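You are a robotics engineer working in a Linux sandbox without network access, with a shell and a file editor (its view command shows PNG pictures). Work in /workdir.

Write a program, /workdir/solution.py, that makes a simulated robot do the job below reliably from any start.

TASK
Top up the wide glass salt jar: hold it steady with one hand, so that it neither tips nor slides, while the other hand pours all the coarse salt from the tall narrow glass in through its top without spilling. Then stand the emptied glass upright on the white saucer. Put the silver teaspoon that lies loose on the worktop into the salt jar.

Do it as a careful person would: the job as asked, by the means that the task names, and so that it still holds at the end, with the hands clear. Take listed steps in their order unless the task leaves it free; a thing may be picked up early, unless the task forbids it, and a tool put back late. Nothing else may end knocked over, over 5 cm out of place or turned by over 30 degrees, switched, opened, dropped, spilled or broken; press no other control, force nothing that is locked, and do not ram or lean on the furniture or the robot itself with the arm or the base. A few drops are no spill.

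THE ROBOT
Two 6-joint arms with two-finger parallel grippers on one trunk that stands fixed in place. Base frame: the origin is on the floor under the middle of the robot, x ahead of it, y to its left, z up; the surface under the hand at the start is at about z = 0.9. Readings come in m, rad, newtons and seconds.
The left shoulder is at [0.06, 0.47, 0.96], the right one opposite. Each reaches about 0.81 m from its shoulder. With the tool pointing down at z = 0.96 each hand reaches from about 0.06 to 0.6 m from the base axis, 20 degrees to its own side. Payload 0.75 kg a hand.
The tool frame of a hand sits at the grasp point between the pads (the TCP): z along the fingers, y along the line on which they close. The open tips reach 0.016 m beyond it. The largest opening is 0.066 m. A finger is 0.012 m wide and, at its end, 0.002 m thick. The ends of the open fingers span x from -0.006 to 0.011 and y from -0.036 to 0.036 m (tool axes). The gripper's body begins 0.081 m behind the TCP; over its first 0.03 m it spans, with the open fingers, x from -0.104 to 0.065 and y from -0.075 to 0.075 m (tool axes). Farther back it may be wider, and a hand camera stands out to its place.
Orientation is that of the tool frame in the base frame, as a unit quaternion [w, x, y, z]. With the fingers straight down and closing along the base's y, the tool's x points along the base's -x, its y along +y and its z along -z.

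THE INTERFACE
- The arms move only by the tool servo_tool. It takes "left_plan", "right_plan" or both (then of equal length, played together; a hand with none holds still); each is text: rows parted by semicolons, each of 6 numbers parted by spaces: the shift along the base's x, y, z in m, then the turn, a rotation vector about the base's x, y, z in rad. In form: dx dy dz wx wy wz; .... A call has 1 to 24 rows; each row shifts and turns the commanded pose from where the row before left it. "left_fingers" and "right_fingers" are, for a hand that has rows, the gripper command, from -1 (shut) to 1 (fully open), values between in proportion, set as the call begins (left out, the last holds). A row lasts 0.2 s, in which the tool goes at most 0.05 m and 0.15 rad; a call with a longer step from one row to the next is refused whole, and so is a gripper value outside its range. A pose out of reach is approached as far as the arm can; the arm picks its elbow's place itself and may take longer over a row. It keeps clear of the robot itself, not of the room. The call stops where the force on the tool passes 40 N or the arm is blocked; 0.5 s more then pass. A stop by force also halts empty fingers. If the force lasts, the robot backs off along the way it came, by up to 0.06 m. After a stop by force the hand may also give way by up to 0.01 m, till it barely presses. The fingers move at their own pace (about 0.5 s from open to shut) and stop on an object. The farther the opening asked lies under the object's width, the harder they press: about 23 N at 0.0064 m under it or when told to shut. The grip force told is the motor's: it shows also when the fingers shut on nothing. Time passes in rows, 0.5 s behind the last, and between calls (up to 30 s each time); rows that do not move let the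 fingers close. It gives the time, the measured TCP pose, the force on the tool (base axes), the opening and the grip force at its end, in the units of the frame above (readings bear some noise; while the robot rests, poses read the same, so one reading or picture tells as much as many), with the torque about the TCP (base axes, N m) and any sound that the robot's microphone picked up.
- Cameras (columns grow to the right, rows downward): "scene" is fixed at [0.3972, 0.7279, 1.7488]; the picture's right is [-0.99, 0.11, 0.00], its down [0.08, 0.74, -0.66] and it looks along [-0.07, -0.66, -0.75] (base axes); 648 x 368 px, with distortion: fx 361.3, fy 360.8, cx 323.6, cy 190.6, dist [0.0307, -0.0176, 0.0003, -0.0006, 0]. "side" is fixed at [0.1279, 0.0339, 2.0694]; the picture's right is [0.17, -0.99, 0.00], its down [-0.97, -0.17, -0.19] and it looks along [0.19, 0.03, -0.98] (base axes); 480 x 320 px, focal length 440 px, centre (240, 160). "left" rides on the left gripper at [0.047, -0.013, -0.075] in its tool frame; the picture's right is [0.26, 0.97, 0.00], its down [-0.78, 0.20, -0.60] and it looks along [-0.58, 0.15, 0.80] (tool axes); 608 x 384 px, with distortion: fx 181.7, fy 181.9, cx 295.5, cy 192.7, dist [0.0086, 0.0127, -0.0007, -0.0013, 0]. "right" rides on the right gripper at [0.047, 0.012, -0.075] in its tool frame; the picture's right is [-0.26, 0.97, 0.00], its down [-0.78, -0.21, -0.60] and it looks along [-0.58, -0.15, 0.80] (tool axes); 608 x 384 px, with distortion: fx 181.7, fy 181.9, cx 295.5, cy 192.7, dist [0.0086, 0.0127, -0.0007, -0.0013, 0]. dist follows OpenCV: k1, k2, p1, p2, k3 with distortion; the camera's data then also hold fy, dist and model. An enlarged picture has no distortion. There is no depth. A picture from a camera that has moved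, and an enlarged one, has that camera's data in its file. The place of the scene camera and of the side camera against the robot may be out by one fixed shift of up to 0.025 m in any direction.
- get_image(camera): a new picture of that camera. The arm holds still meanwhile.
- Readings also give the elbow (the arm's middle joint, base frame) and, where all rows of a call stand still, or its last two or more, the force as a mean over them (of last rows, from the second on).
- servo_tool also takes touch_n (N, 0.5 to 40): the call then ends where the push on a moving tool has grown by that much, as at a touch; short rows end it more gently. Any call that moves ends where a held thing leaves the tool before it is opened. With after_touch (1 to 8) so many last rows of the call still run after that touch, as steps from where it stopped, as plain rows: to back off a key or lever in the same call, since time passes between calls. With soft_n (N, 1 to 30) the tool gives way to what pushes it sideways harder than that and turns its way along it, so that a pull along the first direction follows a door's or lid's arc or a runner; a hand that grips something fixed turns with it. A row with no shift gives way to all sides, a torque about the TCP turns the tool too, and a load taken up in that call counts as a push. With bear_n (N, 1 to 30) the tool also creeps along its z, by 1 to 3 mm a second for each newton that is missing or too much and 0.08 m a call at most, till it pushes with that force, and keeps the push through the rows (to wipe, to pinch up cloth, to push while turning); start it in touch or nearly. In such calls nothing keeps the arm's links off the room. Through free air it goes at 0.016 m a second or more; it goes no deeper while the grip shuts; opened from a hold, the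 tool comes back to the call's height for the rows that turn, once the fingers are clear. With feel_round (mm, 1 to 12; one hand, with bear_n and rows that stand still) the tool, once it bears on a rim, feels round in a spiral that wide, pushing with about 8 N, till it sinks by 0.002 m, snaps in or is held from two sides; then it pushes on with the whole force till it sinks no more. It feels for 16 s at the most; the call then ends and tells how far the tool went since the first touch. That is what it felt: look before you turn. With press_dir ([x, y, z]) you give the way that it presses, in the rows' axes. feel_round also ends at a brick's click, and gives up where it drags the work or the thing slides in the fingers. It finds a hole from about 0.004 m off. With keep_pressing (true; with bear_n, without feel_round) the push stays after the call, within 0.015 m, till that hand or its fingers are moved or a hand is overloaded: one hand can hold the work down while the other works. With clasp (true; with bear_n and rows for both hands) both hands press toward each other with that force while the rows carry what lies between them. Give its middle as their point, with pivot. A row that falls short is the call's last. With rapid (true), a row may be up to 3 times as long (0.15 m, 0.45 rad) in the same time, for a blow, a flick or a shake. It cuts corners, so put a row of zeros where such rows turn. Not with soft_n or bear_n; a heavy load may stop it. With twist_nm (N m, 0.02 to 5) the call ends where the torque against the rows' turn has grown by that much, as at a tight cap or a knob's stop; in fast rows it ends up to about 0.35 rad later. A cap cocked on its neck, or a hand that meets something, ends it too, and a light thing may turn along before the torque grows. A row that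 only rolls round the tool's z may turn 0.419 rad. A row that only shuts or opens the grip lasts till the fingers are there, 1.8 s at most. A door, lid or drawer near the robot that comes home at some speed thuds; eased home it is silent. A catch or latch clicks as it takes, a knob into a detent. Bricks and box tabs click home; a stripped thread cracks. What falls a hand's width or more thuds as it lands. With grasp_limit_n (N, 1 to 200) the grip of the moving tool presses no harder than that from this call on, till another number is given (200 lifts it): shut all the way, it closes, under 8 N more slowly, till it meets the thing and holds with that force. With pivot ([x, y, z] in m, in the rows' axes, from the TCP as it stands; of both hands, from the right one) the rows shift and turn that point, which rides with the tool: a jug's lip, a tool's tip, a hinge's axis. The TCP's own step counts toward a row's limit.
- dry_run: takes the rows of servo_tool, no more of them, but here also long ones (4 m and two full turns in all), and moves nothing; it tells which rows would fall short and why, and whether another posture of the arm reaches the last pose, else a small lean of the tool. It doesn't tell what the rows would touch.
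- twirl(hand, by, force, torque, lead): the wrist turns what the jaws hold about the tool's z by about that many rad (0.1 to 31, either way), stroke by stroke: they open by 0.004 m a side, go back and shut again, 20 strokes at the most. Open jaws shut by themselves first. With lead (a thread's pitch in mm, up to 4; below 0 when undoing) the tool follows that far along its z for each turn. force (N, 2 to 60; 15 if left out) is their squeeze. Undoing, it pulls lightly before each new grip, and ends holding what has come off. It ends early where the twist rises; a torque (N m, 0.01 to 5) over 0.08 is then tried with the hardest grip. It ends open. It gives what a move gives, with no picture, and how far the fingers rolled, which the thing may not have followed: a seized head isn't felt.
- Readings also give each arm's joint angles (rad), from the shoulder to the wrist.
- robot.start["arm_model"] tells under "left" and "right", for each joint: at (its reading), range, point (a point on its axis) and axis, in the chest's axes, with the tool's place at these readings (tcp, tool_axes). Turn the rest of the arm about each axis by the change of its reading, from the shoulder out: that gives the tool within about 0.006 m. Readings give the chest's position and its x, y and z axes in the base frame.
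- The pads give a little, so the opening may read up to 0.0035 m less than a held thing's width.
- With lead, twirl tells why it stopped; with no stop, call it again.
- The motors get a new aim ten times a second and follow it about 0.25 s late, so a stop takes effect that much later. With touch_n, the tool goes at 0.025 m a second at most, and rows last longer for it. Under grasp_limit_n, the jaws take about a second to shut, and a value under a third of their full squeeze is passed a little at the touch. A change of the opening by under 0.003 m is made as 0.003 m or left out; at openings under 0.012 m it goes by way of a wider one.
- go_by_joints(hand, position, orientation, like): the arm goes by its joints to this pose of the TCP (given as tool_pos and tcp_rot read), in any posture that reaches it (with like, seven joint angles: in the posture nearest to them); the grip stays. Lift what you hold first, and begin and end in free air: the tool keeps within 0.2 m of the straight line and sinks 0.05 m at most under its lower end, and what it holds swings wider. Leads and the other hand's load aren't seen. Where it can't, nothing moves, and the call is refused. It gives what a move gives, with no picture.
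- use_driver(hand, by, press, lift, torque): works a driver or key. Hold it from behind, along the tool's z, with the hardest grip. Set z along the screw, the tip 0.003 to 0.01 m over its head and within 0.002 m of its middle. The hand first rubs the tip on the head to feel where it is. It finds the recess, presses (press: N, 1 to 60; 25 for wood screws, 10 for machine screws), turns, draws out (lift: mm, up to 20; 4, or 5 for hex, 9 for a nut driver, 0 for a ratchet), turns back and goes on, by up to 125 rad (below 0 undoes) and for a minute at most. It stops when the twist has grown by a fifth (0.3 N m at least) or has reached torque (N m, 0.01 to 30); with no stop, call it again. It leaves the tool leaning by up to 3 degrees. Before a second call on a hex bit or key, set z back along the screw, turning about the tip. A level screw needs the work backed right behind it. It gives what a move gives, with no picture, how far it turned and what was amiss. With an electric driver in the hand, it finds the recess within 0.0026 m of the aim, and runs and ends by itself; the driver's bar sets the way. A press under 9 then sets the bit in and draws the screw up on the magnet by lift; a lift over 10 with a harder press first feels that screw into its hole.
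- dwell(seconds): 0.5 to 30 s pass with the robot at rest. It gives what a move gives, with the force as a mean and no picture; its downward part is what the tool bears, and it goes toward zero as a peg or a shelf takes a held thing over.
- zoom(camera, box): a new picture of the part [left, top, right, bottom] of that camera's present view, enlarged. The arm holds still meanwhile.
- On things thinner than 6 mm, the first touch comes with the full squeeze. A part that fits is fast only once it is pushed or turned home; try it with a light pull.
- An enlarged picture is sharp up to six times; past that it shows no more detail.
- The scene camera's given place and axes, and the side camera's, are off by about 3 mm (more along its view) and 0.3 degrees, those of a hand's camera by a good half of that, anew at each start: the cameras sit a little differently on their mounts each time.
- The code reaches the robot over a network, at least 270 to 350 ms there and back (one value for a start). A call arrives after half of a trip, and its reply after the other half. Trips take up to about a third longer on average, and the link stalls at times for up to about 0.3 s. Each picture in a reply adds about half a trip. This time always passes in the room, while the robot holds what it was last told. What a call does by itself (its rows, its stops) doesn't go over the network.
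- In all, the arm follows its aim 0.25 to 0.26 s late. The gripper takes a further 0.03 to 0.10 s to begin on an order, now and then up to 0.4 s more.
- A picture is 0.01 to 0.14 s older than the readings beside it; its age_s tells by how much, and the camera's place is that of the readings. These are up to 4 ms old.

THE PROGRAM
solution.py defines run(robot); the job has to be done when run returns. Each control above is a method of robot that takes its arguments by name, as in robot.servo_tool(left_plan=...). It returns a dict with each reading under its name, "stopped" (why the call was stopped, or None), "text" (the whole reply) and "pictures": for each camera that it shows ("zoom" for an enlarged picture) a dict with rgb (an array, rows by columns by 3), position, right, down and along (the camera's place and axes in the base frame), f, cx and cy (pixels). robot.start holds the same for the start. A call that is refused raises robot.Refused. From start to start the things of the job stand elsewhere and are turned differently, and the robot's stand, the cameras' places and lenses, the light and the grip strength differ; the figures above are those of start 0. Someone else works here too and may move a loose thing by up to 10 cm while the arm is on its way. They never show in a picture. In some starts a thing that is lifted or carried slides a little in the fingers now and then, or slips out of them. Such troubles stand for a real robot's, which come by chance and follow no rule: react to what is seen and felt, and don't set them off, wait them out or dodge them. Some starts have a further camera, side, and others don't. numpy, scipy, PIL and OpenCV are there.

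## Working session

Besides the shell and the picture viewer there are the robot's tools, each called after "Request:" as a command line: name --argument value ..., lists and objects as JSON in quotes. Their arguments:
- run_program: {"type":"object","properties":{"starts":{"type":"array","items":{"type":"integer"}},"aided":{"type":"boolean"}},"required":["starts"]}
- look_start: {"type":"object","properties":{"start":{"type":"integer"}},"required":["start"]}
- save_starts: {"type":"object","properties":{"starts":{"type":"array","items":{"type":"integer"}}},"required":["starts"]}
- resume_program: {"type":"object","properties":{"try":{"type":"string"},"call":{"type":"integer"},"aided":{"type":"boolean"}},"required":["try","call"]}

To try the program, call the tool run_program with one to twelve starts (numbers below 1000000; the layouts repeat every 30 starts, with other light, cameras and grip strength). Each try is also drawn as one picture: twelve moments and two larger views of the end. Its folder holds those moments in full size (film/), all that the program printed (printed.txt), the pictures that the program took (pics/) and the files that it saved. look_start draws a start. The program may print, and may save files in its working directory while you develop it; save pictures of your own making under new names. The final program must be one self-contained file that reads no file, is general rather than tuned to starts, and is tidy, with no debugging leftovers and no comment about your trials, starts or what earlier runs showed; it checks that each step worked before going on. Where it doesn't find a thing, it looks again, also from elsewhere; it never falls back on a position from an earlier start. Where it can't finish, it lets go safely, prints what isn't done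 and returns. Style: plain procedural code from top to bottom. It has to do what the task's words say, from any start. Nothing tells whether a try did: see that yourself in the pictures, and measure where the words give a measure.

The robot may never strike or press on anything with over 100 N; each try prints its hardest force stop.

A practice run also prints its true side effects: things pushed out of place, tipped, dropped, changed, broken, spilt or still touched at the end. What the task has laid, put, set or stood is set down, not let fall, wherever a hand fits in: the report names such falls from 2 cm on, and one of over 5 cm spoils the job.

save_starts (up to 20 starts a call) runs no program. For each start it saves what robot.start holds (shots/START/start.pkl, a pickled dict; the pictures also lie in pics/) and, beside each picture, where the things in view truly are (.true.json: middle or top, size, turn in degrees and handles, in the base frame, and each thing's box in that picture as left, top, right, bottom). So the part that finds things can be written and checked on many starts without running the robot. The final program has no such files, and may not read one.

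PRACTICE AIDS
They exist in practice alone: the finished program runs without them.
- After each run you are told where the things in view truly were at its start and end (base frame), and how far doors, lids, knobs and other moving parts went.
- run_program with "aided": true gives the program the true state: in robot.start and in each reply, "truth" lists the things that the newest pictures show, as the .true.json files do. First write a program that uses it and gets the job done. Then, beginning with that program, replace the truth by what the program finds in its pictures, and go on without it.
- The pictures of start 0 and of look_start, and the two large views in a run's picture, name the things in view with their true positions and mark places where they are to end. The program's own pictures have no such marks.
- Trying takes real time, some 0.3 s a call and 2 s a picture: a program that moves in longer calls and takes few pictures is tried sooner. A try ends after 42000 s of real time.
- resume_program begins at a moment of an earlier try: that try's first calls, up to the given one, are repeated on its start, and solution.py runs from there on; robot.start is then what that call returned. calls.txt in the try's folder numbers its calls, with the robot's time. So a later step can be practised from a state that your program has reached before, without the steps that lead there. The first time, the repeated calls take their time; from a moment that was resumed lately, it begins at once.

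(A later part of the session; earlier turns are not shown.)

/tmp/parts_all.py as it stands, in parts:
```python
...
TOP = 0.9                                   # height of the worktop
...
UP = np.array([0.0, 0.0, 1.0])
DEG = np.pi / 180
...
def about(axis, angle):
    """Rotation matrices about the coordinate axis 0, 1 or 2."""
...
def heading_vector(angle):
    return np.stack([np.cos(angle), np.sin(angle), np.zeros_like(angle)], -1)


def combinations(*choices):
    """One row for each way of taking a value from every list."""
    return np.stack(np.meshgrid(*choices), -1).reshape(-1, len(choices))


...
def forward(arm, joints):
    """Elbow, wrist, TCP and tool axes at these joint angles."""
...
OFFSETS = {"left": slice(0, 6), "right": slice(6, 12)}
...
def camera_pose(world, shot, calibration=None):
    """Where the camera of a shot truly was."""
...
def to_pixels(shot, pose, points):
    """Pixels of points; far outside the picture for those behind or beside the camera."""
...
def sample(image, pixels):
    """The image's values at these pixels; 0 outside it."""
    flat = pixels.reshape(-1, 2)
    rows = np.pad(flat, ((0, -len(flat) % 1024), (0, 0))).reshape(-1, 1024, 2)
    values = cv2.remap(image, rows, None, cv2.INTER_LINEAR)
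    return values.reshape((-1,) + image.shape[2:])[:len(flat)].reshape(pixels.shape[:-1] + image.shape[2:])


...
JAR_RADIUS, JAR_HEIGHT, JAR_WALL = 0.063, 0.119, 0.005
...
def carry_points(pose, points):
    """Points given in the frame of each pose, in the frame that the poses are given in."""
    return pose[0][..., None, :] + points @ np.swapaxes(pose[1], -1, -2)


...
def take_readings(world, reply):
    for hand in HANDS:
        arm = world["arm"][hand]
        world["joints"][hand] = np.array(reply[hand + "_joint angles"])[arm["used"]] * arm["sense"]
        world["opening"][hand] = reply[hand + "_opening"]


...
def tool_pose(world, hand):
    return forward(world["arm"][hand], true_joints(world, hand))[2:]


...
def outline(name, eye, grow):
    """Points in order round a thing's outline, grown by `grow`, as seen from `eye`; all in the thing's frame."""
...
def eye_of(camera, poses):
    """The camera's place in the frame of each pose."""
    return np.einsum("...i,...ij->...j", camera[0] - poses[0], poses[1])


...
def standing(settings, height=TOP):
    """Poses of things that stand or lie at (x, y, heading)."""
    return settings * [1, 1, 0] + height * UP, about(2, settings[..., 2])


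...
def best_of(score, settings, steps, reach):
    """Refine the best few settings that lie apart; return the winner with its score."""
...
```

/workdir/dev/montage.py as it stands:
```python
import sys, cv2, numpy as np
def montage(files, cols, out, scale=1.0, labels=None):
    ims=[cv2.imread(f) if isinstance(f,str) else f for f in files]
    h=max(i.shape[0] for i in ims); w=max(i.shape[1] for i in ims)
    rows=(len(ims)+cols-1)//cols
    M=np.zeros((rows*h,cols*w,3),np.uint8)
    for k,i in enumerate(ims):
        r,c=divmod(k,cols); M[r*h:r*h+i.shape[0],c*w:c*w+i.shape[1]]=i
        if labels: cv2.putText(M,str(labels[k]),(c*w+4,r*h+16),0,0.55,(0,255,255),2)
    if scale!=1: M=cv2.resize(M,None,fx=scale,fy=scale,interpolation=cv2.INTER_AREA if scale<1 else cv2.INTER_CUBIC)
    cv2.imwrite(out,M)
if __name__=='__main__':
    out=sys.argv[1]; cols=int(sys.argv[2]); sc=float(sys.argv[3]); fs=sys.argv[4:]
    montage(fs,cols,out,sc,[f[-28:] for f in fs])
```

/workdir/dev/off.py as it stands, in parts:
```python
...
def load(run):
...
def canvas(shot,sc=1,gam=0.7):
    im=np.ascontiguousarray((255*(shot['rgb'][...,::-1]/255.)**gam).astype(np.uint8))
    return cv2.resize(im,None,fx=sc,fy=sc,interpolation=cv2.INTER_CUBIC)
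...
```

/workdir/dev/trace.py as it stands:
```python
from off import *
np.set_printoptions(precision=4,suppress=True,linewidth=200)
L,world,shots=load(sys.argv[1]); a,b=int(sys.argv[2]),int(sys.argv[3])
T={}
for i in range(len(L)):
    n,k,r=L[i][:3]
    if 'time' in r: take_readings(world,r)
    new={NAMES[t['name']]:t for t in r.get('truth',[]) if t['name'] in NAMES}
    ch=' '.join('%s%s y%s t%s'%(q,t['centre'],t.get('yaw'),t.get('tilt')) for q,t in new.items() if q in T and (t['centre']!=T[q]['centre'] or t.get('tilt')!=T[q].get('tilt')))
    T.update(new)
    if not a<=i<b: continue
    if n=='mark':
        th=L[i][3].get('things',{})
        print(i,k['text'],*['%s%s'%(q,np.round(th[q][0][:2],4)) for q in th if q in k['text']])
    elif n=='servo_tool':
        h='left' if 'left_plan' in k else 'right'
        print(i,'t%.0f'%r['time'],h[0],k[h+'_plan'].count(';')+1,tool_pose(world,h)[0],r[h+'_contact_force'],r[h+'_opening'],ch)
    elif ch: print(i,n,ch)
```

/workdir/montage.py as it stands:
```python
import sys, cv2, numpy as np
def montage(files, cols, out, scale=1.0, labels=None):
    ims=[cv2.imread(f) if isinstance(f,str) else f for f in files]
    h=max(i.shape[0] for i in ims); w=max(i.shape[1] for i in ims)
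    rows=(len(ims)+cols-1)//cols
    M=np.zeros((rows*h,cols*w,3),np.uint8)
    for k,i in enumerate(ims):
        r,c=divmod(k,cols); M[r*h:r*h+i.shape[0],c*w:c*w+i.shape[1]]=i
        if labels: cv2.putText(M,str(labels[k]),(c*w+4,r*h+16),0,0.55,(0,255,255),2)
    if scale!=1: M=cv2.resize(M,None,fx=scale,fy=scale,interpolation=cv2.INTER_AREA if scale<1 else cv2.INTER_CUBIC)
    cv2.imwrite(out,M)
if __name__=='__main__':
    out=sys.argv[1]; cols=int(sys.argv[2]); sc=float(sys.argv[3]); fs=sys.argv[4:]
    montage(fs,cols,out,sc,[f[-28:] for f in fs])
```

```bash
cd /workdir/dev; python3 trace.py 008_start2 372 500 | grep -v -e travel -e search -e set_fingers| cut -c1-170 | tail -72; cat layouts.py | head -30; python3 layouts.py
```

```text
403 t553 r 6 [ 0.5852 -0.1859  0.9602] [3.0, 5.0, 4.4] 0.0658 
404 t555 r 4 [ 0.5885 -0.1839  0.9647] [-11.6, -11.2, -2.0] 0.0658 
405 t557 r 6 [ 0.6085 -0.1986  0.9593] [-15.4, -13.1, 3.3] 0.0658 
407 best_of -> [ 609 -202 -654] 0.85
408 close_look glass -> True glass[ 0.6094 -0.2019]
409 t559 r 1 [ 0.6091 -0.1979  0.9595] [-12.7, -12.4, 2.6] 0.0546 glass[0.604, -0.206, 0.963] y-123.0 t0
411 grip_thing right glass -> True
412 take_glass -> True
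413 plan_hold -> 16.2
414 t560 l 1 [0.0656 0.2137 1.0704] [-0.2, -1.3, 0.4] 0.0342 
416 t565 l 18 [0.2772 0.0715 1.1248] [-9.2, 9.9, -8.7] 0.0342 glass[0.605, -0.206, 0.963] y-123.0 t0
417 t570 l 18 [0.5942 0.1944 1.0522] [-26.7, 5.3, -7.6] 0.0342 
422 best_of -> [535 174   0] 0.63
423 close_look jar -> True jar[0.5352 0.1735]
424 come_to left jar -> True jar[0.5352 0.1735]
425 t573 l 5 [0.5935 0.178  1.0332] [-1.9, 1.9, 3.9] 0.0342 
426 t575 l 4 [0.5939 0.1786 1.0348] [-11.0, 2.1, -7.5] 0.0342 
427 t576 l 4 [0.5936 0.1791 1.0352] [7.4, -1.7, -2.3] 0.0342 
428 t578 l 4 [0.5933 0.1791 1.0359] [10.0, -2.5, -0.6] 0.0342 
430 best_of -> [536 174   0] 0.61
431 close_look jar -> True jar[0.5357 0.1739]
432 t581 l 6 [0.5931 0.1663 1.011 ] [0.2, 0.0, 3.3] 0.0342 
433 t582 l 4 [0.5942 0.1676 1.015 ] [-23.8, 5.2, -3.7] 0.0342 
434 t586 l 1 [0.5937 0.168  1.0182] [-27.6, 7.2, 0.2] 0.0084 jar[0.533, 0.167, 0.959] y56.0 t0
437 best_of -> [536 168   0] 0.51
438 close_look jar -> True jar[0.5361 0.1676]
439 hold_jar -> True jar[0.5361 0.1676]
440 plan_pour -> [52.  1.  0.  1.]
441 t588 r 5 [ 0.6093 -0.1993  0.962 ] [-1.0, -0.8, -11.5] 0.0546 glass[0.604, -0.207, 0.966] y-123.0 t3
442 t590 r 4 [ 0.6096 -0.1993  0.9825] [0.8, 2.0, -10.8] 0.0546 glass[0.605, -0.207, 0.986] y-123.0 t0
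443 get_image glass[0.605, -0.207, 0.988] y-123.0 t0
444 best_of -> [-1  0  1 -8 -8] 0.83
445 t596 r 15 [0.4462 0.0455 1.0409] [9.0, 25.2, -4.2] 0.0546 glass[0.443, 0.041, 1.044] y-84.0 t1
446 t599 r 15 [0.4132 0.172  0.9915] [-6.0, -8.7, 4.0] 0.0546 jar[0.534, 0.167, 0.959] y56.0 t0 glass[0.409, 0.171, 0.995] y-32.0 t1
448 best_of -> [  1   1  -2 -10  -6] 0.63
449 carry_glass -> True
450 plan_pour -> [52.  1.  0.  1.]
451 t605 r 17 [0.4257 0.1974 1.0347] [-21.7, -28.3, -5.7] 0.0546 glass[0.423, 0.195, 1.038] y-32.0 t34
452 t609 r 16 [0.4543 0.205  1.0721] [0.8, 3.0, 0.4] 0.0546 jar[0.534, 0.166, 0.959] y56.0 t0 glass[0.456, 0.2, 1.072] y17.0 t87
454 best_of -> [  0   1  -2 -25  -4] 0.67
455 plan_pour -> [52.  1.  0.  1.]
456 t615 r 17 [0.4622 0.199  1.0773] [-2.1, -3.7, 2.5] 0.0546 glass[0.463, 0.195, 1.076] y115.0 t98
457 t620 r 16 [0.4748 0.1907 1.0921] [-8.8, -16.4, 5.2] 0.0546 glass[0.475, 0.186, 1.091] y130.0 t115
459 best_of -> [-1  1  1 35  7] 0.62
460 plan_pour -> [52.  1.  0.  1.]
461 t626 r 16 [0.4921 0.1792 1.1058] [4.2, 7.7, 0.3] 0.0546 glass[0.491, 0.175, 1.104] y134.0 t130
462 get_image glass[0.491, 0.175, 1.103] y134.0 t130
463 best_of -> [-2  0  0 53 13] 0.76
464 plan_pour -> [52.  1.  0.  1.]
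465 t629 r 4 [0.4899 0.1819 1.0967] [0.3, 1.4, 1.0] 0.0546 glass[0.49, 0.178, 1.094] y135.0 t129
467 best_of -> [-1  0  0 30  4] 0.78
468 t635 r 19 [0.4416 0.2033 1.0274] [24.7, 27.8, -6.1] 0.0546 glass[0.441, 0.2, 1.03] y-34.0 t48
469 t637 r 18 [0.4293 0.1983 1.0139] [-18.5, -25.3, -4.7] 0.0546 glass[0.428, 0.195, 1.017] y-34.0 t36
470 tip_glass -> True
471 get_image glass[0.428, 0.195, 1.017] y-34.0 t37
472 best_of -> [ 0  2 -1 14 17] 0.73
473 graininess -> 0.6011111111111112
474 t640 l 1 [0.5948 0.1675 1.0187] [-1.1, 0.1, 0.1] 0.0342 glass[0.429, 0.195, 1.017] y-34.0 t37
476 t642 l 7 [0.5935 0.1893 1.0589] [1.2, -1.7, -7.7] 0.0342 
477 pour_salt -> True
478 t647 l 19 [0.4936 0.1696 1.16  ] [13.9, -5.0, 3.9] 0.0342 
479 t652 l 19 [0.4174 0.2005 1.1289] [16.2, -9.5, 8.1] 0.0342 glass[0.43, 0.194, 1.016] y-34.0 t37
484 best_of -> [ 268  389 1586] 0.33
486 t659 r 19 [0.4034 0.1603 1.0017] [11.9, 33.4, -5.1] 0.0546 glass[0.402, 0.158, 1.006] y-57.0 t1
487 t664 r 19 [ 0.3805 -0.1727  1.018 ] [4.5, 11.6, -2.3] 0.0546 glass[0.376, -0.179, 1.022] y-122.0 t2
489 best_of -> [  3   1  -1 -38  -6] 0.66
490 carry_glass -> True
494 best_of -> [ 277  479 4522] 0.42
496 t670 r 6 [ 0.3739 -0.1751  0.9946] [1.5, 3.3, 3.4] 0.0546 glass[0.37, -0.181, 0.998] y-123.0 t2
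497 t672 r 4 [ 0.376  -0.1723  0.9868] [-5.0, -9.6, 0.4] 0.0546 glass[0.372, -0.178, 0.991] y-122.0 t1
498 t674 r 6 [ 0.3753 -0.1738  0.9738] [0.2, 4.8, 4.5] 0.0546 glass[0.371, -0.18, 0.977] y-122.0 t1
499 t674 r 1 [ 0.3758 -0.1742  0.9702] [-0.1, 4.0, 4.3] 0.0546 glass[0.372, -0.18, 0.974] y-122.0 t1
import pickle, json, glob, numpy as np
NAMES={'salt jar':'jar','beer glass':'glass','saucer':'saucer','long teaspoon':'spoon'}
def layout(s):
    T={}
    for f in glob.glob(f'/workdir/shots/{s}/pics/*.true.json'):
        for t in json.load(open(f))['things']:
            if t['name'] in NAMES: T[NAMES[t['name']]]=np.array(t['centre'][:2]+([np.radians(t['yaw'])] if t['name']=='long teaspoon' else []))
    return T
if __name__=='__main__':
    for s in range(30):
        T=layout(s); R=np.array([0.06,-0.47]); Lf=np.array([0.06,0.47])
        print(s,{k:v.round(2).tolist() for k,v in T.items()},'R-jar %.2f R-glass %.2f R-saucer %.2f L-jar %.2f'%tuple(np.linalg.norm(T[k]-b) if k in T else 0 for k,b in (('jar',R),('glass',R),('saucer',R),('jar',Lf))))
0 {'jar': [0.34, 0.02], 'glass': [0.54, -0.02], 'saucer': [0.52, -0.16], 'spoon': [0.55, 0.36, -2.18]} R-jar 0.57 R-glass 0.65 R-saucer 0.56 L-jar 0.53
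1 {'jar': [0.34, 0.17], 'glass': [0.5, -0.25], 'saucer': [0.3, -0.28], 'spoon': [0.38, 0.36, -1.1]} R-jar 0.70 R-glass 0.49 R-saucer 0.30 L-jar 0.41
2 {'jar': [0.52, 0.17], 'glass': [0.6, -0.21], 'saucer': [0.37, -0.18], 'spoon': [0.37, 0.29, 1.97]} R-jar 0.79 R-glass 0.60 R-saucer 0.43 L-jar 0.54
3 {'jar': [0.38, 0.12], 'glass': [0.38, -0.04], 'saucer': [0.35, -0.32], 'spoon': [0.4, 0.32, 1.68]} R-jar 0.67 R-glass 0.53 R-saucer 0.32 L-jar 0.48
4 {'jar': [0.5, 0.13], 'glass': [0.42, -0.07], 'saucer': [0.29, -0.31], 'spoon': [0.32, 0.27, -2.37]} R-jar 0.75 R-glass 0.54 R-saucer 0.28 L-jar 0.56
5 {'jar': [0.3, -0.05], 'glass': [0.54, -0.07], 'saucer': [0.41, -0.29], 'spoon': [0.51, 0.16, -0.35]} R-jar 0.48 R-glass 0.63 R-saucer 0.40 L-jar 0.57
6 {'jar': [0.51, -0.0], 'glass': [0.46, -0.2], 'saucer': [0.3, -0.18], 'spoon': [0.29, 0.16, -0.3]} R-jar 0.65 R-glass 0.49 R-saucer 0.38 L-jar 0.65
7 {'jar': [0.45, 0.02], 'glass': [0.64, -0.18], 'saucer': [0.44, -0.41], 'spoon': [0.44, 0.29, 1.47]} R-jar 0.62 R-glass 0.64 R-saucer 0.38 L-jar 0.60
8 {'jar': [0.29, -0.04], 'glass': [0.57, -0.08], 'saucer': [0.4, -0.3], 'spoon': [0.42, 0.35, -2.13]} R-jar 0.49 R-glass 0.64 R-saucer 0.38 L-jar 0.56
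9 {'jar': [0.34, 0.1], 'glass': [0.52, -0.08], 'saucer': [0.34, -0.1], 'spoon': [0.48, 0.25, -0.7]} R-jar 0.63 R-glass 0.60 R-saucer 0.46 L-jar 0.47
10 {'jar': [0.4, 0.04], 'glass': [0.57, -0.14], 'saucer': [0.35, -0.21], 'spoon': [0.4, 0.2, -1.62]} R-jar 0.61 R-glass 0.61 R-saucer 0.39 L-jar 0.55
11 {'jar': [0.38, 0.14], 'glass': [0.54, -0.16], 'saucer': [0.3, -0.07], 'spoon': [0.42, 0.39, -1.59]} R-jar 0.69 R-glass 0.57 R-saucer 0.46 L-jar 0.45
12 {'jar': [0.34, 0.07], 'glass': [0.48, -0.19], 'saucer': [0.34, -0.18], 'spoon': [0.39, 0.42, -0.98]} R-jar 0.61 R-glass 0.51 R-saucer 0.41 L-jar 0.49
13 {'jar': [0.39, 0.01], 'glass': [0.59, -0.25], 'saucer': [0.39, -0.36], 'spoon': [0.5, 0.27, -2.86]} R-jar 0.58 R-glass 0.57 R-saucer 0.35 L-jar 0.57
14 {'jar': [0.52, -0.01], 'glass': [0.56, -0.16], 'saucer': [0.39, -0.2], 'spoon': [0.58, 0.24, -0.24]} R-jar 0.65 R-glass 0.59 R-saucer 0.42 L-jar 0.66
15 {'jar': [0.49, 0.0], 'glass': [0.46, -0.19], 'saucer': [0.39, -0.31], 'spoon': [0.31, 0.34, -0.8]} R-jar 0.64 R-glass 0.49 R-saucer 0.37 L-jar 0.63
16 {'jar': [0.43, 0.05], 'glass': [0.58, -0.21], 'saucer': [0.45, -0.21], 'spoon': [0.37, 0.2, -0.56]} R-jar 0.64 R-glass 0.58 R-saucer 0.47 L-jar 0.56
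17 {'jar': [0.39, 0.0], 'glass': [0.66, -0.24], 'saucer': [0.46, -0.39], 'spoon': [0.37, 0.21, 0.94]} R-jar 0.58 R-glass 0.64 R-saucer 0.41 L-jar 0.57
18 {'jar': [0.48, -0.02], 'glass': [0.49, -0.21], 'saucer': [0.34, -0.3], 'spoon': [0.46, 0.22, 1.27]} R-jar 0.61 R-glass 0.50 R-saucer 0.32 L-jar 0.65
19 {'jar': [0.53, -0.09], 'glass': [0.55, -0.21], 'saucer': [0.36, -0.18], 'spoon': [0.32, 0.22, 1.85]} R-jar 0.61 R-glass 0.55 R-saucer 0.41 L-jar 0.73
20 {'jar': [0.39, 0.18], 'glass': [0.47, -0.08], 'saucer': [0.32, -0.14], 'spoon': [0.53, 0.29, -1.61]} R-jar 0.72 R-glass 0.56 R-saucer 0.42 L-jar 0.44
21 {'jar': [0.42, 0.02], 'glass': [0.38, -0.1], 'saucer': [0.41, -0.37], 'spoon': [0.42, 0.18, 2.69]} R-jar 0.61 R-glass 0.49 R-saucer 0.36 L-jar 0.57
22 {'jar': [0.5, 0.04], 'glass': [0.54, -0.18], 'saucer': [0.37, -0.27], 'spoon': [0.46, 0.24, 0.98]} R-jar 0.67 R-glass 0.56 R-saucer 0.37 L-jar 0.61
23 {'jar': [0.42, -0.08], 'glass': [0.58, -0.14], 'saucer': [0.36, -0.27], 'spoon': [0.46, 0.24, 0.16]} R-jar 0.53 R-glass 0.61 R-saucer 0.36 L-jar 0.65
24 {'jar': [0.49, 0.06], 'glass': [0.6, -0.25], 'saucer': [0.34, -0.34], 'spoon': [0.39, 0.26, 0.91]} R-jar 0.68 R-glass 0.58 R-saucer 0.31 L-jar 0.60
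25 {'jar': [0.39, 0.07], 'glass': [0.51, -0.17], 'saucer': [0.32, -0.16], 'spoon': [0.46, 0.27, 1.17]} R-jar 0.63 R-glass 0.55 R-saucer 0.40 L-jar 0.52
26 {'jar': [0.3, 0.06], 'glass': [0.52, -0.08], 'saucer': [0.32, -0.35], 'spoon': [0.45, 0.3, 2.34]} R-jar 0.58 R-glass 0.60 R-saucer 0.29 L-jar 0.48
27 {'jar': [0.44, 0.22], 'glass': [0.39, -0.07], 'saucer': [0.36, -0.28], 'spoon': [0.32, 0.36, 2.86]} R-jar 0.78 R-glass 0.52 R-saucer 0.35 L-jar 0.45
28 {'jar': [0.48, -0.01], 'glass': [0.59, -0.15], 'saucer': [0.32, -0.32], 'spoon': [0.33, 0.26, 2.23]} R-jar 0.62 R-glass 0.62 R-saucer 0.30 L-jar 0.64
29 {'jar': [0.52, 0.08], 'glass': [0.48, -0.24], 'saucer': [0.3, -0.22], 'spoon': [0.54, 0.24, 0.14]} R-jar 0.72 R-glass 0.48 R-saucer 0.34 L-jar 0.60
```

```bash
cd /workdir/dev; cat e3.py; cat fake.py | head -70; cat p3.py | head -50; python3 - <<'E'
from off import *
L,world,shots=load('008_start2')
print(world['arm']['right'])
E
```

```text
from off import *
from e1 import held
az=np.arange(32)*2*np.pi/32
def channels(shot):
    l=np.log(shot['rgb'].astype(np.float32)+np.float32(30))
    return np.dstack([shot['light']/0.08,l@np.array([-0.7,1,-0.3],np.float32)/0.012])
def glass_fit(world,shots,name,poses,reach,detail=False,foot=0.0245,top=0.029):
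    shot=shots[0]
    camera=camera_pose(world,shot)
    if 'ch' not in shot: shot['ch']=channels(shot)
    reach=max(reach,0.0022)
    im=cv2.GaussianBlur(shot['ch'],(0,0),0.2*reach*shot['focal'][0]/0.1)
    eye=np.einsum("...i,...ij->...j",camera[0]-poses[0],poses[1])
    px=lambda P: to_pixels(shot,camera,carry_points(poses,P).astype(np.float32))
    side=np.arctan2(eye[...,1:2],eye[...,:1])+np.repeat([-1,1],16)*np.arccos(np.minimum(0.028/np.hypot(eye[...,:1],eye[...,1:2]),1))
    share=np.tile(np.linspace(0.03,0.97,16),2)[:,None]
    a,b=(px((foot+g+share*(top-foot))*heading_vector(side)+share*0.125*UP) for g in (-reach,reach))
    A,B=sample(im,a)[...,1],sample(im,b)[...,1]
    wall=np.tanh(A-B)*((A!=0)&(B!=0))
    rim=0.0295*heading_vector(az)+0.1235*UP
    out=np.cross(heading_vector(az+np.pi/2),rim-eye[...,None,:]); out*=reach/np.linalg.norm(out,axis=-1,keepdims=True)
    c=px(rim); m=sample(im,c)
    ridge=np.tanh(np.minimum(m-sample(im,px(rim+out)),m-sample(im,px(rim-out))))@[0.65,0.35]
    if detail: return np.concatenate([wall,ridge],-1),np.concatenate([(a+b)/2,c],-2)
    return 0.5*wall.mean(-1)+0.5*ridge.mean(-1)
def fit_held(world,shot,**kw):
    poses=held(world,shot)
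    g=np.stack(np.meshgrid(np.arange(-0.024,0.022,0.002),np.arange(-0.024,0.025,0.002),np.arange(-36,37,3)*DEG,[0],[0]),-1).reshape(-1,5)
    f=glass_fit(world,[shot],'glass',poses(g),0.004,**kw)
    out=[]
    for _ in range(4):
        s=g[f.argmax()]; f[(np.abs(g-s)<[0.005,0.005,0.1,1,1]).all(1)]=-1
        grid=np.stack(np.meshgrid(*[st*np.arange(-1,2) for st in (0.001,0.001,0.02,0.0007,0.012)]),-1).reshape(-1,5)
        for scale in (1,1,1,0.6,0.6,0.6,0.3,0.3):
            c=s+scale*grid; v=glass_fit(world,[shot],'glass',poses(c),scale*0.003,**kw); s=c[v.argmax()]
        out.append((v.max(),s))
    out.sort(key=lambda o:-o[0])
    return out,poses
if __name__=='__main__':
    ims=[];lab=[]
    for run,idx in (('006_start1',[42,45,76,90,111,119]),('007_start1',[100,109,122]),('007_start3',[118,128,141])):
        L,world,shots=load(run)
        for i in idx:
            t=time.time(); out,poses=fit_held(world,shots[i])
            print(run,i,shots[i]['opening']['right'],'tilt',shots[i]['truth']['glass']['tilt'],*['| %.2f %s'%(v,np.round(s*[1000,1000,1/DEG,1000,1/DEG],1)) for v,s in out[:3]],'%.1fs'%(time.time()-t))
            sc,a=glass_fit(world,[shots[i]],'glass',poses(out[0][1][None]),0.0003,detail=True)
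            im=canvas(shots[i],1.25,0.9)
            for u,v in zip(a[0],sc[0]): cv2.circle(im,tuple(np.rint((u+0.5)*1.25-0.5).astype(int)),2,(0,200,0) if v>0.25 else (0,0,255),-1)
            ims.append(im[:,200:520]); lab.append(i)
    montage(ims,6,'/workdir/v/m1.png',1,lab)
# offline kinematic stand-in for the robot, to catch errors in the flow
from p1 import *
np.set_printoptions(precision=2,suppress=True,linewidth=200)
w=mkworld(layout(0)); w['spoon heading']=layout(0)['spoon'][2]; w['aim']=dict(w['joints']); w['sag']=dict.fromkeys(HANDS,SAG)
w['clutter']=clutter_distances(True)
import off
def play_rows(robot,world,hand,rows,**o):
    world['joints'][hand]=world['aim'][hand]-SAG; print('   rows',len(rows)); return True
off.play_rows=play_rows
for h in HANDS: t=time.time(); print(go_to_viewpoint(None,w,h,PARKED),w['joints'][h],time.time()-t)
for h in HANDS:
    for v in VIEWPOINTS+(PARKED,): print(h,go_to_viewpoint(None,w,h,v),w['joints'][h])
for s in range(30):
    T=layout(s); w2=mkworld(T); w2['spoon heading']=T['spoon'][2]; del w2['things']['glass']; t=time.time()
    for fl in (0.01,0.07):
        g=plan_spoon(w2,fl)
        if g is None: print(s,None,end=' | '); continue
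        c,p=best_way_in(w2,g,fl); print(s,g[1][2].round(2),'in %.1f'%c,'slope %.0f'%(np.arcsin(-(p[1]@g[1])[2,0])/DEG),end=' | ')
    print('%.1fs'%(time.time()-t))
from p1 import *
np.set_printoptions(precision=2,suppress=True,linewidth=200)
w=mkworld(layout(1)); p=plan_job(w); g=p['grip']
c,r=arm_balls(w['arm']['right'],p['postures'],0.057,glass_balls(g))
J=w['things']['jar']; ap=np.linalg.norm(c[...,:2]-J[:2],axis=-1)
gap=np.hypot(np.maximum(np.maximum(ap-0.062,0.058-ap),0),np.maximum(c[...,2]-TOP-0.119,0))-r
for i in range(len(gap)): o=gap[i].argsort()[:4]; print(POUR[i]/[DEG,.001,.001],o,gap[i,o]*1000)
w=mkworld(layout(19))
print(np.sort(rim_holds(w)[3])[:10])
for pitch in (12,18,24,30):
    g=side_grip(pitch*DEG); print(side_approaches(w,g,w['things']['glass'])[0].min(), pour_options(w,g)[2].min())
{'used': [0, 1, 3, 4, 5, 6], 'sense': array([1., 1., 1., 1., 1., 1.]), 'shoulder': array([ 0.06, -0.47,  0.96]), 'upper': np.float64(0.3058238872292352), 'fore': np.float64(0.2999424278090713), 'hand': np.float64(0.19980370366937644), 'bend': np.float64(0.19610901424497082), 'range': array([[-3.05,  3.05],
       [-1.82,  1.22],
       [ 0.03,  3.11],
       [-3.05,  3.05],
       [-1.83,  2.2 ],
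       [-3.05,  3.05]])}
```

```bash
cd /workdir/dev; cat > j1.py <<'E'
from off import *
np.set_printoptions(precision=1,suppress=True,linewidth=200)
for run in sys.argv[1:]:
    L,world,shots=load(run); T={}; before=None
    for i,e in enumerate(L):
        r=e[2]
        if 'time' in r: take_readings(world,r)
        for t in r.get('truth',[]):
            if t['name']=='salt jar': T=t
        if e[0]=='mark' and e[1]['text'].startswith('come_to left jar'): before=T
        if e[0]=='servo_tool' and e[1].get('left_fingers')==-1 and e[3]['holding']['left']=='jar':
            est=e[3]['things']['jar'][0]; p,R=prev_pose; p2,_=tool_pose(world,'left')
            rad=(p-est)*[1,1,0]; d=np.linalg.norm(rad); rad/=d; tan=np.cross(UP,rad); s=np.sign(R[:,2]@tan); tan*=s
            B=np.array([rad,tan,UP])
            print(run,i,'az %4.0f pitch %2.0f'%(np.arctan2(rad[1],rad[0])/DEG,np.arcsin(-R[2,2])/DEG),'r %.1f z %.1f'%(d*1e3,(p[2]-TOP-JAR_HEIGHT)*1e3),'y.tan %.2f y.z %.2f'%(R[:,1]@tan*np.sign(R[:,1]@rad),R[2,1]*np.sign(R[:,1]@rad)),
              'approach',1e3*B@(np.array(prevT['centre'])-before['centre']),'pinch',1e3*B@(np.array(T['centre'])-prevT['centre']),'yaw',T['yaw']-before['yaw'],'hand',1e3*B@(p2-p),'open',r['left_opening'])
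        if e[0]=='servo_tool': prev_pose=tool_pose(world,'left'); prevT=T
E
python3 j1.py 007_start1 007_start3 008_start1 008_start2 008_start5 008_start19
```

```text
007_start1 92 az  171 pitch 35 r 58.1 z -4.1 y.tan -0.11 y.z -0.01 approach [0. 0. 0.] pinch [ 2.3 -1.7  0. ] yaw 3.0 hand [-1.2  0.8 -1.5] open 0.0115
007_start3 109 az  157 pitch 35 r 55.1 z -1.5 y.tan -0.12 y.z -0.01 approach [0. 0. 0.] pinch [-2.   4.6  0. ] yaw -6.0 hand [-1.8 -0.2  0.3] open 0.0062
008_start1 100 az   25 pitch 35 r 58.9 z -5.3 y.tan -0.10 y.z 0.00 approach [0. 0. 0.] pinch [ 2.7 -1.   0. ] yaw -1.0 hand [-2.4  1.1 -0.8] open 0.0109
008_start2 105 az   -6 pitch 35 r 58.7 z -3.4 y.tan -0.11 y.z 0.00 approach [0. 0. 0.] pinch [ 2.9 -1.3  0. ] yaw -2.0 hand [-0.7  1.1 -2.1] open 0.0106
008_start2 143 az   -6 pitch 35 r 59.4 z -4.9 y.tan -0.11 y.z 0.01 approach [0. 0. 0.] pinch [4.1 0.6 0. ] yaw 1.0 hand [-0.4  1.9 -0.1] open 0.0104
008_start2 271 az   -8 pitch 35 r 59.3 z -2.8 y.tan -0.15 y.z 0.00 approach [0. 0. 0.] pinch [4.7 4.4 0. ] yaw 4.0 hand [ 0.8 -0.6  0.8] open 0.0084
008_start2 308 az   -8 pitch 35 r 58.1 z -4.8 y.tan -0.14 y.z -0.00 approach [0. 0. 0.] pinch [ 2.  -0.3  0. ] yaw -1.0 hand [-0.6  1.5 -0.7] open 0.0112
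008_start2 434 az   -6 pitch 35 r 58.9 z -4.0 y.tan -0.11 y.z -0.00 approach [0. 0. 0.] pinch [3.2 1.7 0. ] yaw 3.0 hand [-0.5 -0.3  3.2] open 0.0084
008_start5 101 az   53 pitch 35 r 58.9 z -5.0 y.tan -0.13 y.z 0.00 approach [0. 0. 0.] pinch [2.6 1.8 0. ] yaw 2.0 hand [-0.9 -0.4  2.1] open 0.0095
008_start19 102 az   53 pitch 35 r 58.8 z -4.4 y.tan -0.12 y.z -0.00 approach [0. 0. 0.] pinch [0.4 2.2 0. ] yaw 3.0 hand [-3.7 -0.3  0.3] open 0.0086
```

```bash
cd /workdir/dev; cat > gv.py <<'E'
from off import *
ims=[];lab=[]
for spec in sys.argv[1:]:
    run,idx=spec.split(':'); L,world,shots=load(run)
    for i in map(int,idx.split(',')):
        s=shots[i]; g=cv2.GaussianBlur(s['green'],(0,0),1.2)
        im=np.clip(128+(g-np.median(g))*1200,0,255).astype(np.uint8)
        ims.append(np.vstack([canvas(s,1,0.9)[:,170:450],cv2.cvtColor(im,cv2.COLOR_GRAY2BGR)[:,170:450]])); lab.append(i)
montage(ims,7,'/workdir/v/m1.png',1,lab)
E
python3 gv.py 008_start19:114,142,159,188 008_start2:443,488 007_start1:122
```

```text
(no output)
```

View /workdir/v/m1.png

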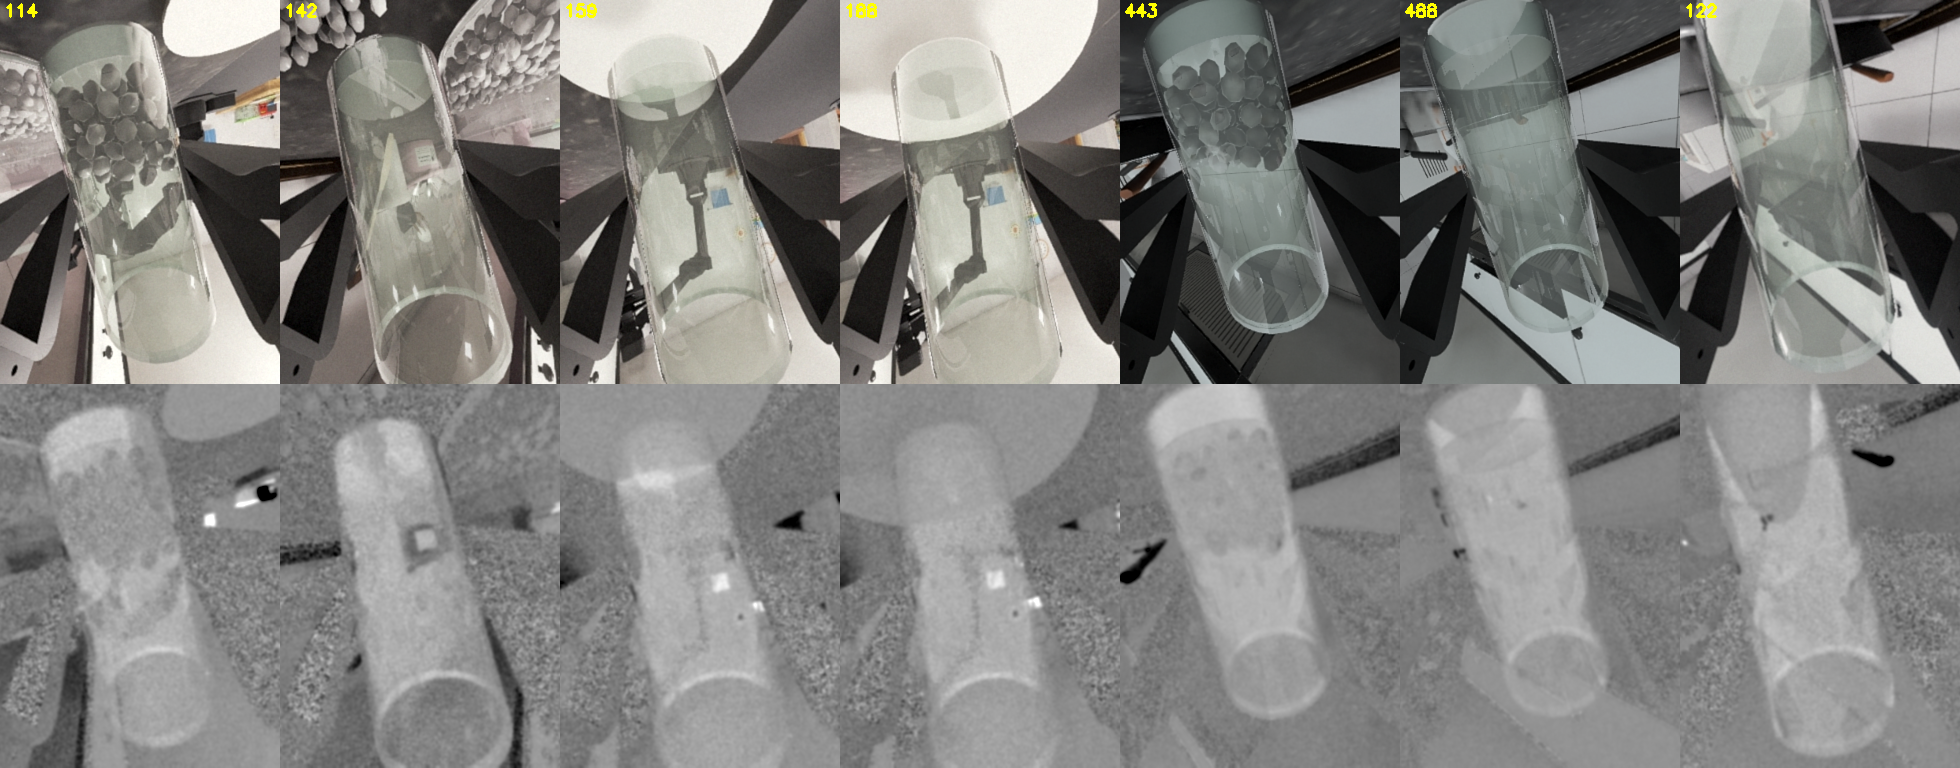

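```bash
cd /workdir/dev; cat > e4.py <<'E'
from off import *
def glass_fit2(world, shot, poses, reach, W=(0.55,0.2,0.25)):
    camera, reach = camera_pose(world, shot), max(reach, 0.0022)
    image = cv2.GaussianBlur(np.dstack([shot["light"] / 0.08, shot["green"] / 0.012]), (0, 0), 2 * reach * shot["focal"][0])
    def values(points):
        return sample(image, to_pixels(shot, camera, carry_points(poses, points).astype(np.float32)))
    eye = eye_of(camera, poses)
    def across(points, tangent):
        normal = np.cross(tangent, points - eye[..., None, :])
        return normal * reach / np.linalg.norm(normal, axis=-1, keepdims=True)
    edge = outline("glass", eye, -0.0015)
    edge[...,2] = np.where(edge[...,2]<0.004,0.0005,edge[...,2])
    out = across(edge, np.roll(edge, 1, -2) - np.roll(edge, -1, -2))
    inside, outside = values(edge - out)[..., 1], values(edge + out)[..., 1]
    wall = np.tanh(inside - outside) * (inside != 0) * (outside != 0)
    azimuth = np.arange(32) * 2 * np.pi / 32
    rim = 0.0295 * heading_vector(azimuth) + 0.1235 * UP
    out = across(rim, heading_vector(azimuth + np.pi / 2))
    ridge = np.maximum(np.tanh(values(rim) - np.maximum(values(rim + out), values(rim - out))), -0.2).mean(-2)
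    w = np.r_[[1.5]*11,[1.5]*8,[0.4]*17,[1.5]*8]
    return W[0]*wall@w/w.sum() + ridge @ W[1:]
def dataset(runs):
    for run in runs:
        L,world,shots=load(run); grip=None
        for i,e in enumerate(L):
            if e[0]=='mark' and e[1]['text'].startswith('grip_thing right glass -> True'): grip=e[3]['grip']['right']
            if i in shots and shots[i]['camera']=='right' and e[3].get('holding',{}).get('right')=='glass' and grip is not None:
                yield run,i,world,shots[i],grip
def estimate(world,shot,grip,F,prior=0):
    _,_,p,R=forward(world['arm']['right'],shot['joints']['right']+world['calibration'][OFFSETS['right']])
    place,axes=p+R@grip[0],R@grip[1]
    pivot = np.array([0, 0, axes[:, 2] @ (p - place)])
    def poses(settings):
        swung = axes @ about(1, settings[..., 3]) @ about(0, settings[..., 4])
        return place + (pivot + settings[..., :3]) @ axes.T - swung @ pivot, swung
    def fit(settings, reach): return F(world, shot, poses(settings), reach)-prior*np.linalg.norm(settings*[1,1,1,0.05,0.05],axis=-1)
    slides = np.arange(-0.024, 0.0241, 0.002)
    s,score=best_of(fit, combinations(slides, [0], slides, np.arange(-30, 31, 3) * DEG, [0]),[0.001, 0.0005, 0.001, 0.02, 0.008], 0.004)
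    return s,score,poses(s),fit(np.zeros((1,5)),0.003)[0]
if __name__=='__main__':
    for run,i,world,shot,grip in dataset(sys.argv[1:]):
        out=[]
        for F in (glass_fit,glass_fit2):
            s,score,pose,z=estimate(world,shot,grip,F)
            out.append('%5.1f %5.1f %5.1f sw %5.1f %4.1f  %.2f (%.2f)'%(*(s*[1e3,1e3,1e3,1/DEG,1/DEG]),score,z))
        print(run[4:],i,'%.1f'%(1e3*shot['opening']['right']),'tilt %3d'%shot['truth']['glass']['tilt'],' | '.join(out))
E
time python3 e4.py 008_start19 008_start5 007_start1 007_start3
```

```text
start19 111 51.9 tilt   0   0.0   1.6  -1.7 sw  -1.6 -0.6  0.75 (0.56) |   0.3   1.6  -0.7 sw  -1.3 -0.5  0.77 (0.64)
start19 114 51.9 tilt   1   1.0   1.1  -8.5 sw  -7.8 -0.3  0.40 (0.21) |  -1.1   1.8  -0.7 sw   1.1 -0.5  0.53 (0.48)
start19 122 51.3 tilt  86   4.0  -0.7 -14.0 sw -23.4 -0.1  0.43 (0.22) |  -0.7   1.2   4.3 sw  -6.0 -1.3  0.59 (0.38)
start19 127 51.3 tilt 115  -1.8  -0.7   5.8 sw  -4.5 -1.7  0.61 (0.24) |  -2.1   0.1   3.3 sw  -6.1 -1.7  0.71 (0.38)
start19 131 51.3 tilt 132   7.2  -0.6 -10.7 sw -23.7 -0.2  0.46 (0.21) |  -1.2   0.6   4.2 sw  -5.8 -1.7  0.69 (0.34)
start19 135 51.3 tilt 130  -1.7  -0.7   5.2 sw  -5.3 -1.7  0.51 (0.17) |  -2.3  -0.6   7.0 sw  -3.6 -1.7  0.64 (0.33)
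start19 142 50.8 tilt   6   0.6   1.7  -0.5 sw -15.1 -0.6  0.79 (0.19) |  -2.2   1.0  -0.5 sw -13.1 -1.1  0.79 (0.24)
start19 159 50.8 tilt   3  -0.8   1.6  16.5 sw -19.7  0.6  0.41 (0.21) |   1.9   1.7   3.3 sw -11.8 -0.1  0.49 (0.22)
start19 174 50.8 tilt   0   1.4   0.7  12.7 sw -19.5  1.1  0.37 (0.15) |   3.4   0.6   1.0 sw -14.3  0.5  0.49 (0.18)
start19 188 50.8 tilt   3  -0.2   0.4  22.5 sw -19.7  0.9  0.40 (0.07) |   3.1  -0.1   3.7 sw -12.4  1.2  0.50 (0.13)
start19 204 50.6 tilt   0   2.8   1.2  14.7 sw -26.9  0.8  0.37 (0.19) |   9.4  -0.2   3.8 sw -16.5  0.5  0.46 (0.21)
start19 210 50.6 tilt   0  -1.1   0.6   5.2 sw -14.0  0.8  0.66 (0.10) |  -0.9   0.8   2.7 sw -15.7  0.1  0.69 (0.22)
start19 300 52.1 tilt   0  -0.1  -0.2   1.8 sw   2.1  0.6  0.72 (0.69) |  -0.2   1.0  -2.4 sw  -1.3 -0.0  0.76 (0.76)
start19 303 52.1 tilt   1   7.6  -0.2   2.9 sw   3.4  1.2  0.39 (0.19) |   1.5   0.3  -0.7 sw  -0.2 -0.8  0.51 (0.43)
start5 110 55.0 tilt   0  -0.3  -0.0  -1.5 sw  -0.1  0.0  0.84 (0.78) |   0.3   0.0  -1.3 sw  -0.4  0.1  0.84 (0.78)
start5 113 54.5 tilt   2  -3.3  -0.8  10.4 sw   1.2  0.9  0.39 (0.18) |  -1.5   0.1   0.3 sw   2.2  1.6  0.58 (0.50)
start5 119 54.5 tilt  85  -1.9  -1.0  -1.4 sw   1.4  1.0  0.68 (0.30) |  -1.2  -1.0  -1.5 sw   1.0  0.9  0.78 (0.52)
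start5 124 53.5 tilt 115  -3.3  -0.4   0.3 sw   2.6  1.0  0.67 (0.57) |  -3.1  -0.5  -1.3 sw   1.4  0.8  0.75 (0.68)
start5 128 53.5 tilt 130  -1.6  -0.5  -2.3 sw  -1.1  1.3  0.68 (0.30) |  -0.8  -0.5  -1.7 sw  -1.3  1.4  0.73 (0.48)
start5 132 53.5 tilt 130  -1.7  -0.4  -2.1 sw  -0.7  1.4  0.68 (0.34) |  -1.5  -0.8  -1.5 sw  -0.5  1.4  0.75 (0.49)
start5 137 52.5 tilt   3  -0.1   0.3   5.3 sw  -6.7 -0.2  0.40 (0.23) |  -5.1  -0.1   2.3 sw   3.6  1.4  0.57 (0.45)
start5 152 52.5 tilt   6  -5.2  -1.5  -2.0 sw   0.7  0.6  0.85 (0.41) |  -5.1  -1.9  -2.0 sw   0.4  0.1  0.83 (0.49)
real	0m46.498s
user	0m47.349s
sys	0m3.709s
```

```bash
cd /workdir/dev; cat > e5.py <<'E'
from e4 import *
rng=np.random.default_rng(0)
for run in sys.argv[1:]:
    L,world,shots=load(run); last=None
    for i,e in enumerate(L):
        if i in shots and shots[i]['camera']=='right': last=i
        if e[0]=='mark' and e[1]['text'].startswith('close_look glass'):
            shot=shots[last]; place,axes=shot['snap']['things']['glass']; out=[]
            for F in (glass_fit,glass_fit2):
                def look(place):
                    nearby = np.arange(-0.012, 0.0121, 0.002)
                    return best_of(lambda s,r:F(world,shot,standing(s,place[2]),r), combinations(place[0] + nearby, place[1] + nearby, [0]),[0.001, 0.001, 0], 0.004)
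                s,score=look(place)
                neg=max(look(place+0.045*heading_vector(np.array(a)))[1] for a in np.arange(6)*1.05)
                out.append('%5.1f %5.1f %.2f neg %.2f'%(*(1e3*(s-place)[:2]),score,neg))
            print(run[4:],last,'z%.4f'%place[2],'dist %.0f'%(1e3*np.linalg.norm((camera_pose(world,shot)[0]-place)[:2])),' | '.join(out))
E
time python3 e5.py 008_start19 008_start5 008_start1 2>&1 | tail -30
```

```text
start19 63 z0.9000 dist 165  -0.2  -0.8 0.72 neg 0.24 |  -0.3  -1.0 0.77 neg 0.24
start19 70 z0.9000 dist 136  -0.1   0.5 0.78 neg 0.18 |  -0.2   0.3 0.78 neg 0.22
start19 75 z0.9000 dist 90   0.8   0.1 0.70 neg 0.16 |   0.0  -0.1 0.77 neg 0.20
start19 276 z0.9000 dist 168   0.1  -1.3 0.70 neg 0.24 |   0.1  -1.0 0.74 neg 0.25
start19 283 z0.9000 dist 138  -0.3   0.8 0.80 neg 0.19 |  -0.3   0.9 0.80 neg 0.27
start19 288 z0.9000 dist 92   0.4   0.5 0.71 neg 0.13 |   0.1   0.4 0.77 neg 0.18
start19 320 z0.9065 dist 171  -4.4   9.5 0.25 neg 0.18 |   2.5  -3.0 0.42 neg 0.26
start19 339 z0.9065 dist 163  -4.1  14.1 0.18 neg 0.20 |   2.5  -1.6 0.38 neg 0.24
start5 63 z0.9000 dist 166   0.0   0.1 0.65 neg 0.20 |   0.0   0.3 0.70 neg 0.20
start5 70 z0.9000 dist 138  -0.2  -0.9 0.67 neg 0.19 |  -0.2  -0.8 0.72 neg 0.21
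start5 75 z0.9000 dist 94  -0.7   0.3 0.81 neg 0.18 |  -0.7   0.1 0.82 neg 0.16
start5 172 z0.9065 dist 161   3.0   3.4 0.66 neg 0.20 |   3.0   3.5 0.63 neg 0.23
start1 64 z0.9000 dist 165  -1.8   2.4 0.64 neg 0.21 |  -1.9   1.9 0.65 neg 0.17
start1 71 z0.9000 dist 139   0.5  -0.9 0.70 neg 0.18 |   0.4  -0.9 0.68 neg 0.16
start1 76 z0.9000 dist 95   0.3  -0.6 0.83 neg 0.19 |   0.4  -0.6 0.80 neg 0.16
start1 174 z0.9065 dist 172   1.0   0.5 0.65 neg 0.20 |   1.4   0.0 0.61 neg 0.22
real	0m10.581s
user	0m10.461s
sys	0m0.298s
```

```bash
cd /workdir/dev; cat > g1.py <<'E'
from e4 import *
ims=[];lab=[]
for run,i,world,shot,grip in dataset(sys.argv[1:]):
    t=shot['truth']['glass']['tilt']
    if t>40: continue
    pose=shot['snap']['grip']['right']
    s,score,pose,z=estimate(world,shot,grip,glass_fit2,3)
    g=np.stack(np.meshgrid(np.linspace(-0.019,0.019,60),np.linspace(0.05,0.0,80)),-1)
    P=np.dstack([-np.sqrt(0.022**2-g[...,0]**2),g[...,0],g[...,1]])
    px=to_pixels(shot,camera_pose(world,shot),carry_points(pose,P.reshape(-1,3))).reshape(80,60,2)
    im=cv2.remap(canvas(shot,1,0.9),px,None,cv2.INTER_LINEAR)
    ims.append(cv2.resize(im,None,fx=2,fy=2,interpolation=cv2.INTER_CUBIC)); lab.append(i)
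    pickle.dump((shot['light'],px),open('/tmp/g_%s_%d.pkl'%(run[4:],i),'wb'))
montage(ims,13,'/workdir/v/m1.png',1,lab)
E
time python3 g1.py 008_start19 008_start5 008_start1 008_start2
```

```text
/workdir/dev/e4.py:10: RuntimeWarning: invalid value encountered in divide
  return normal * reach / np.linalg.norm(normal, axis=-1, keepdims=True)

real	0m35.067s
user	0m38.685s
sys	0m1.029s
```

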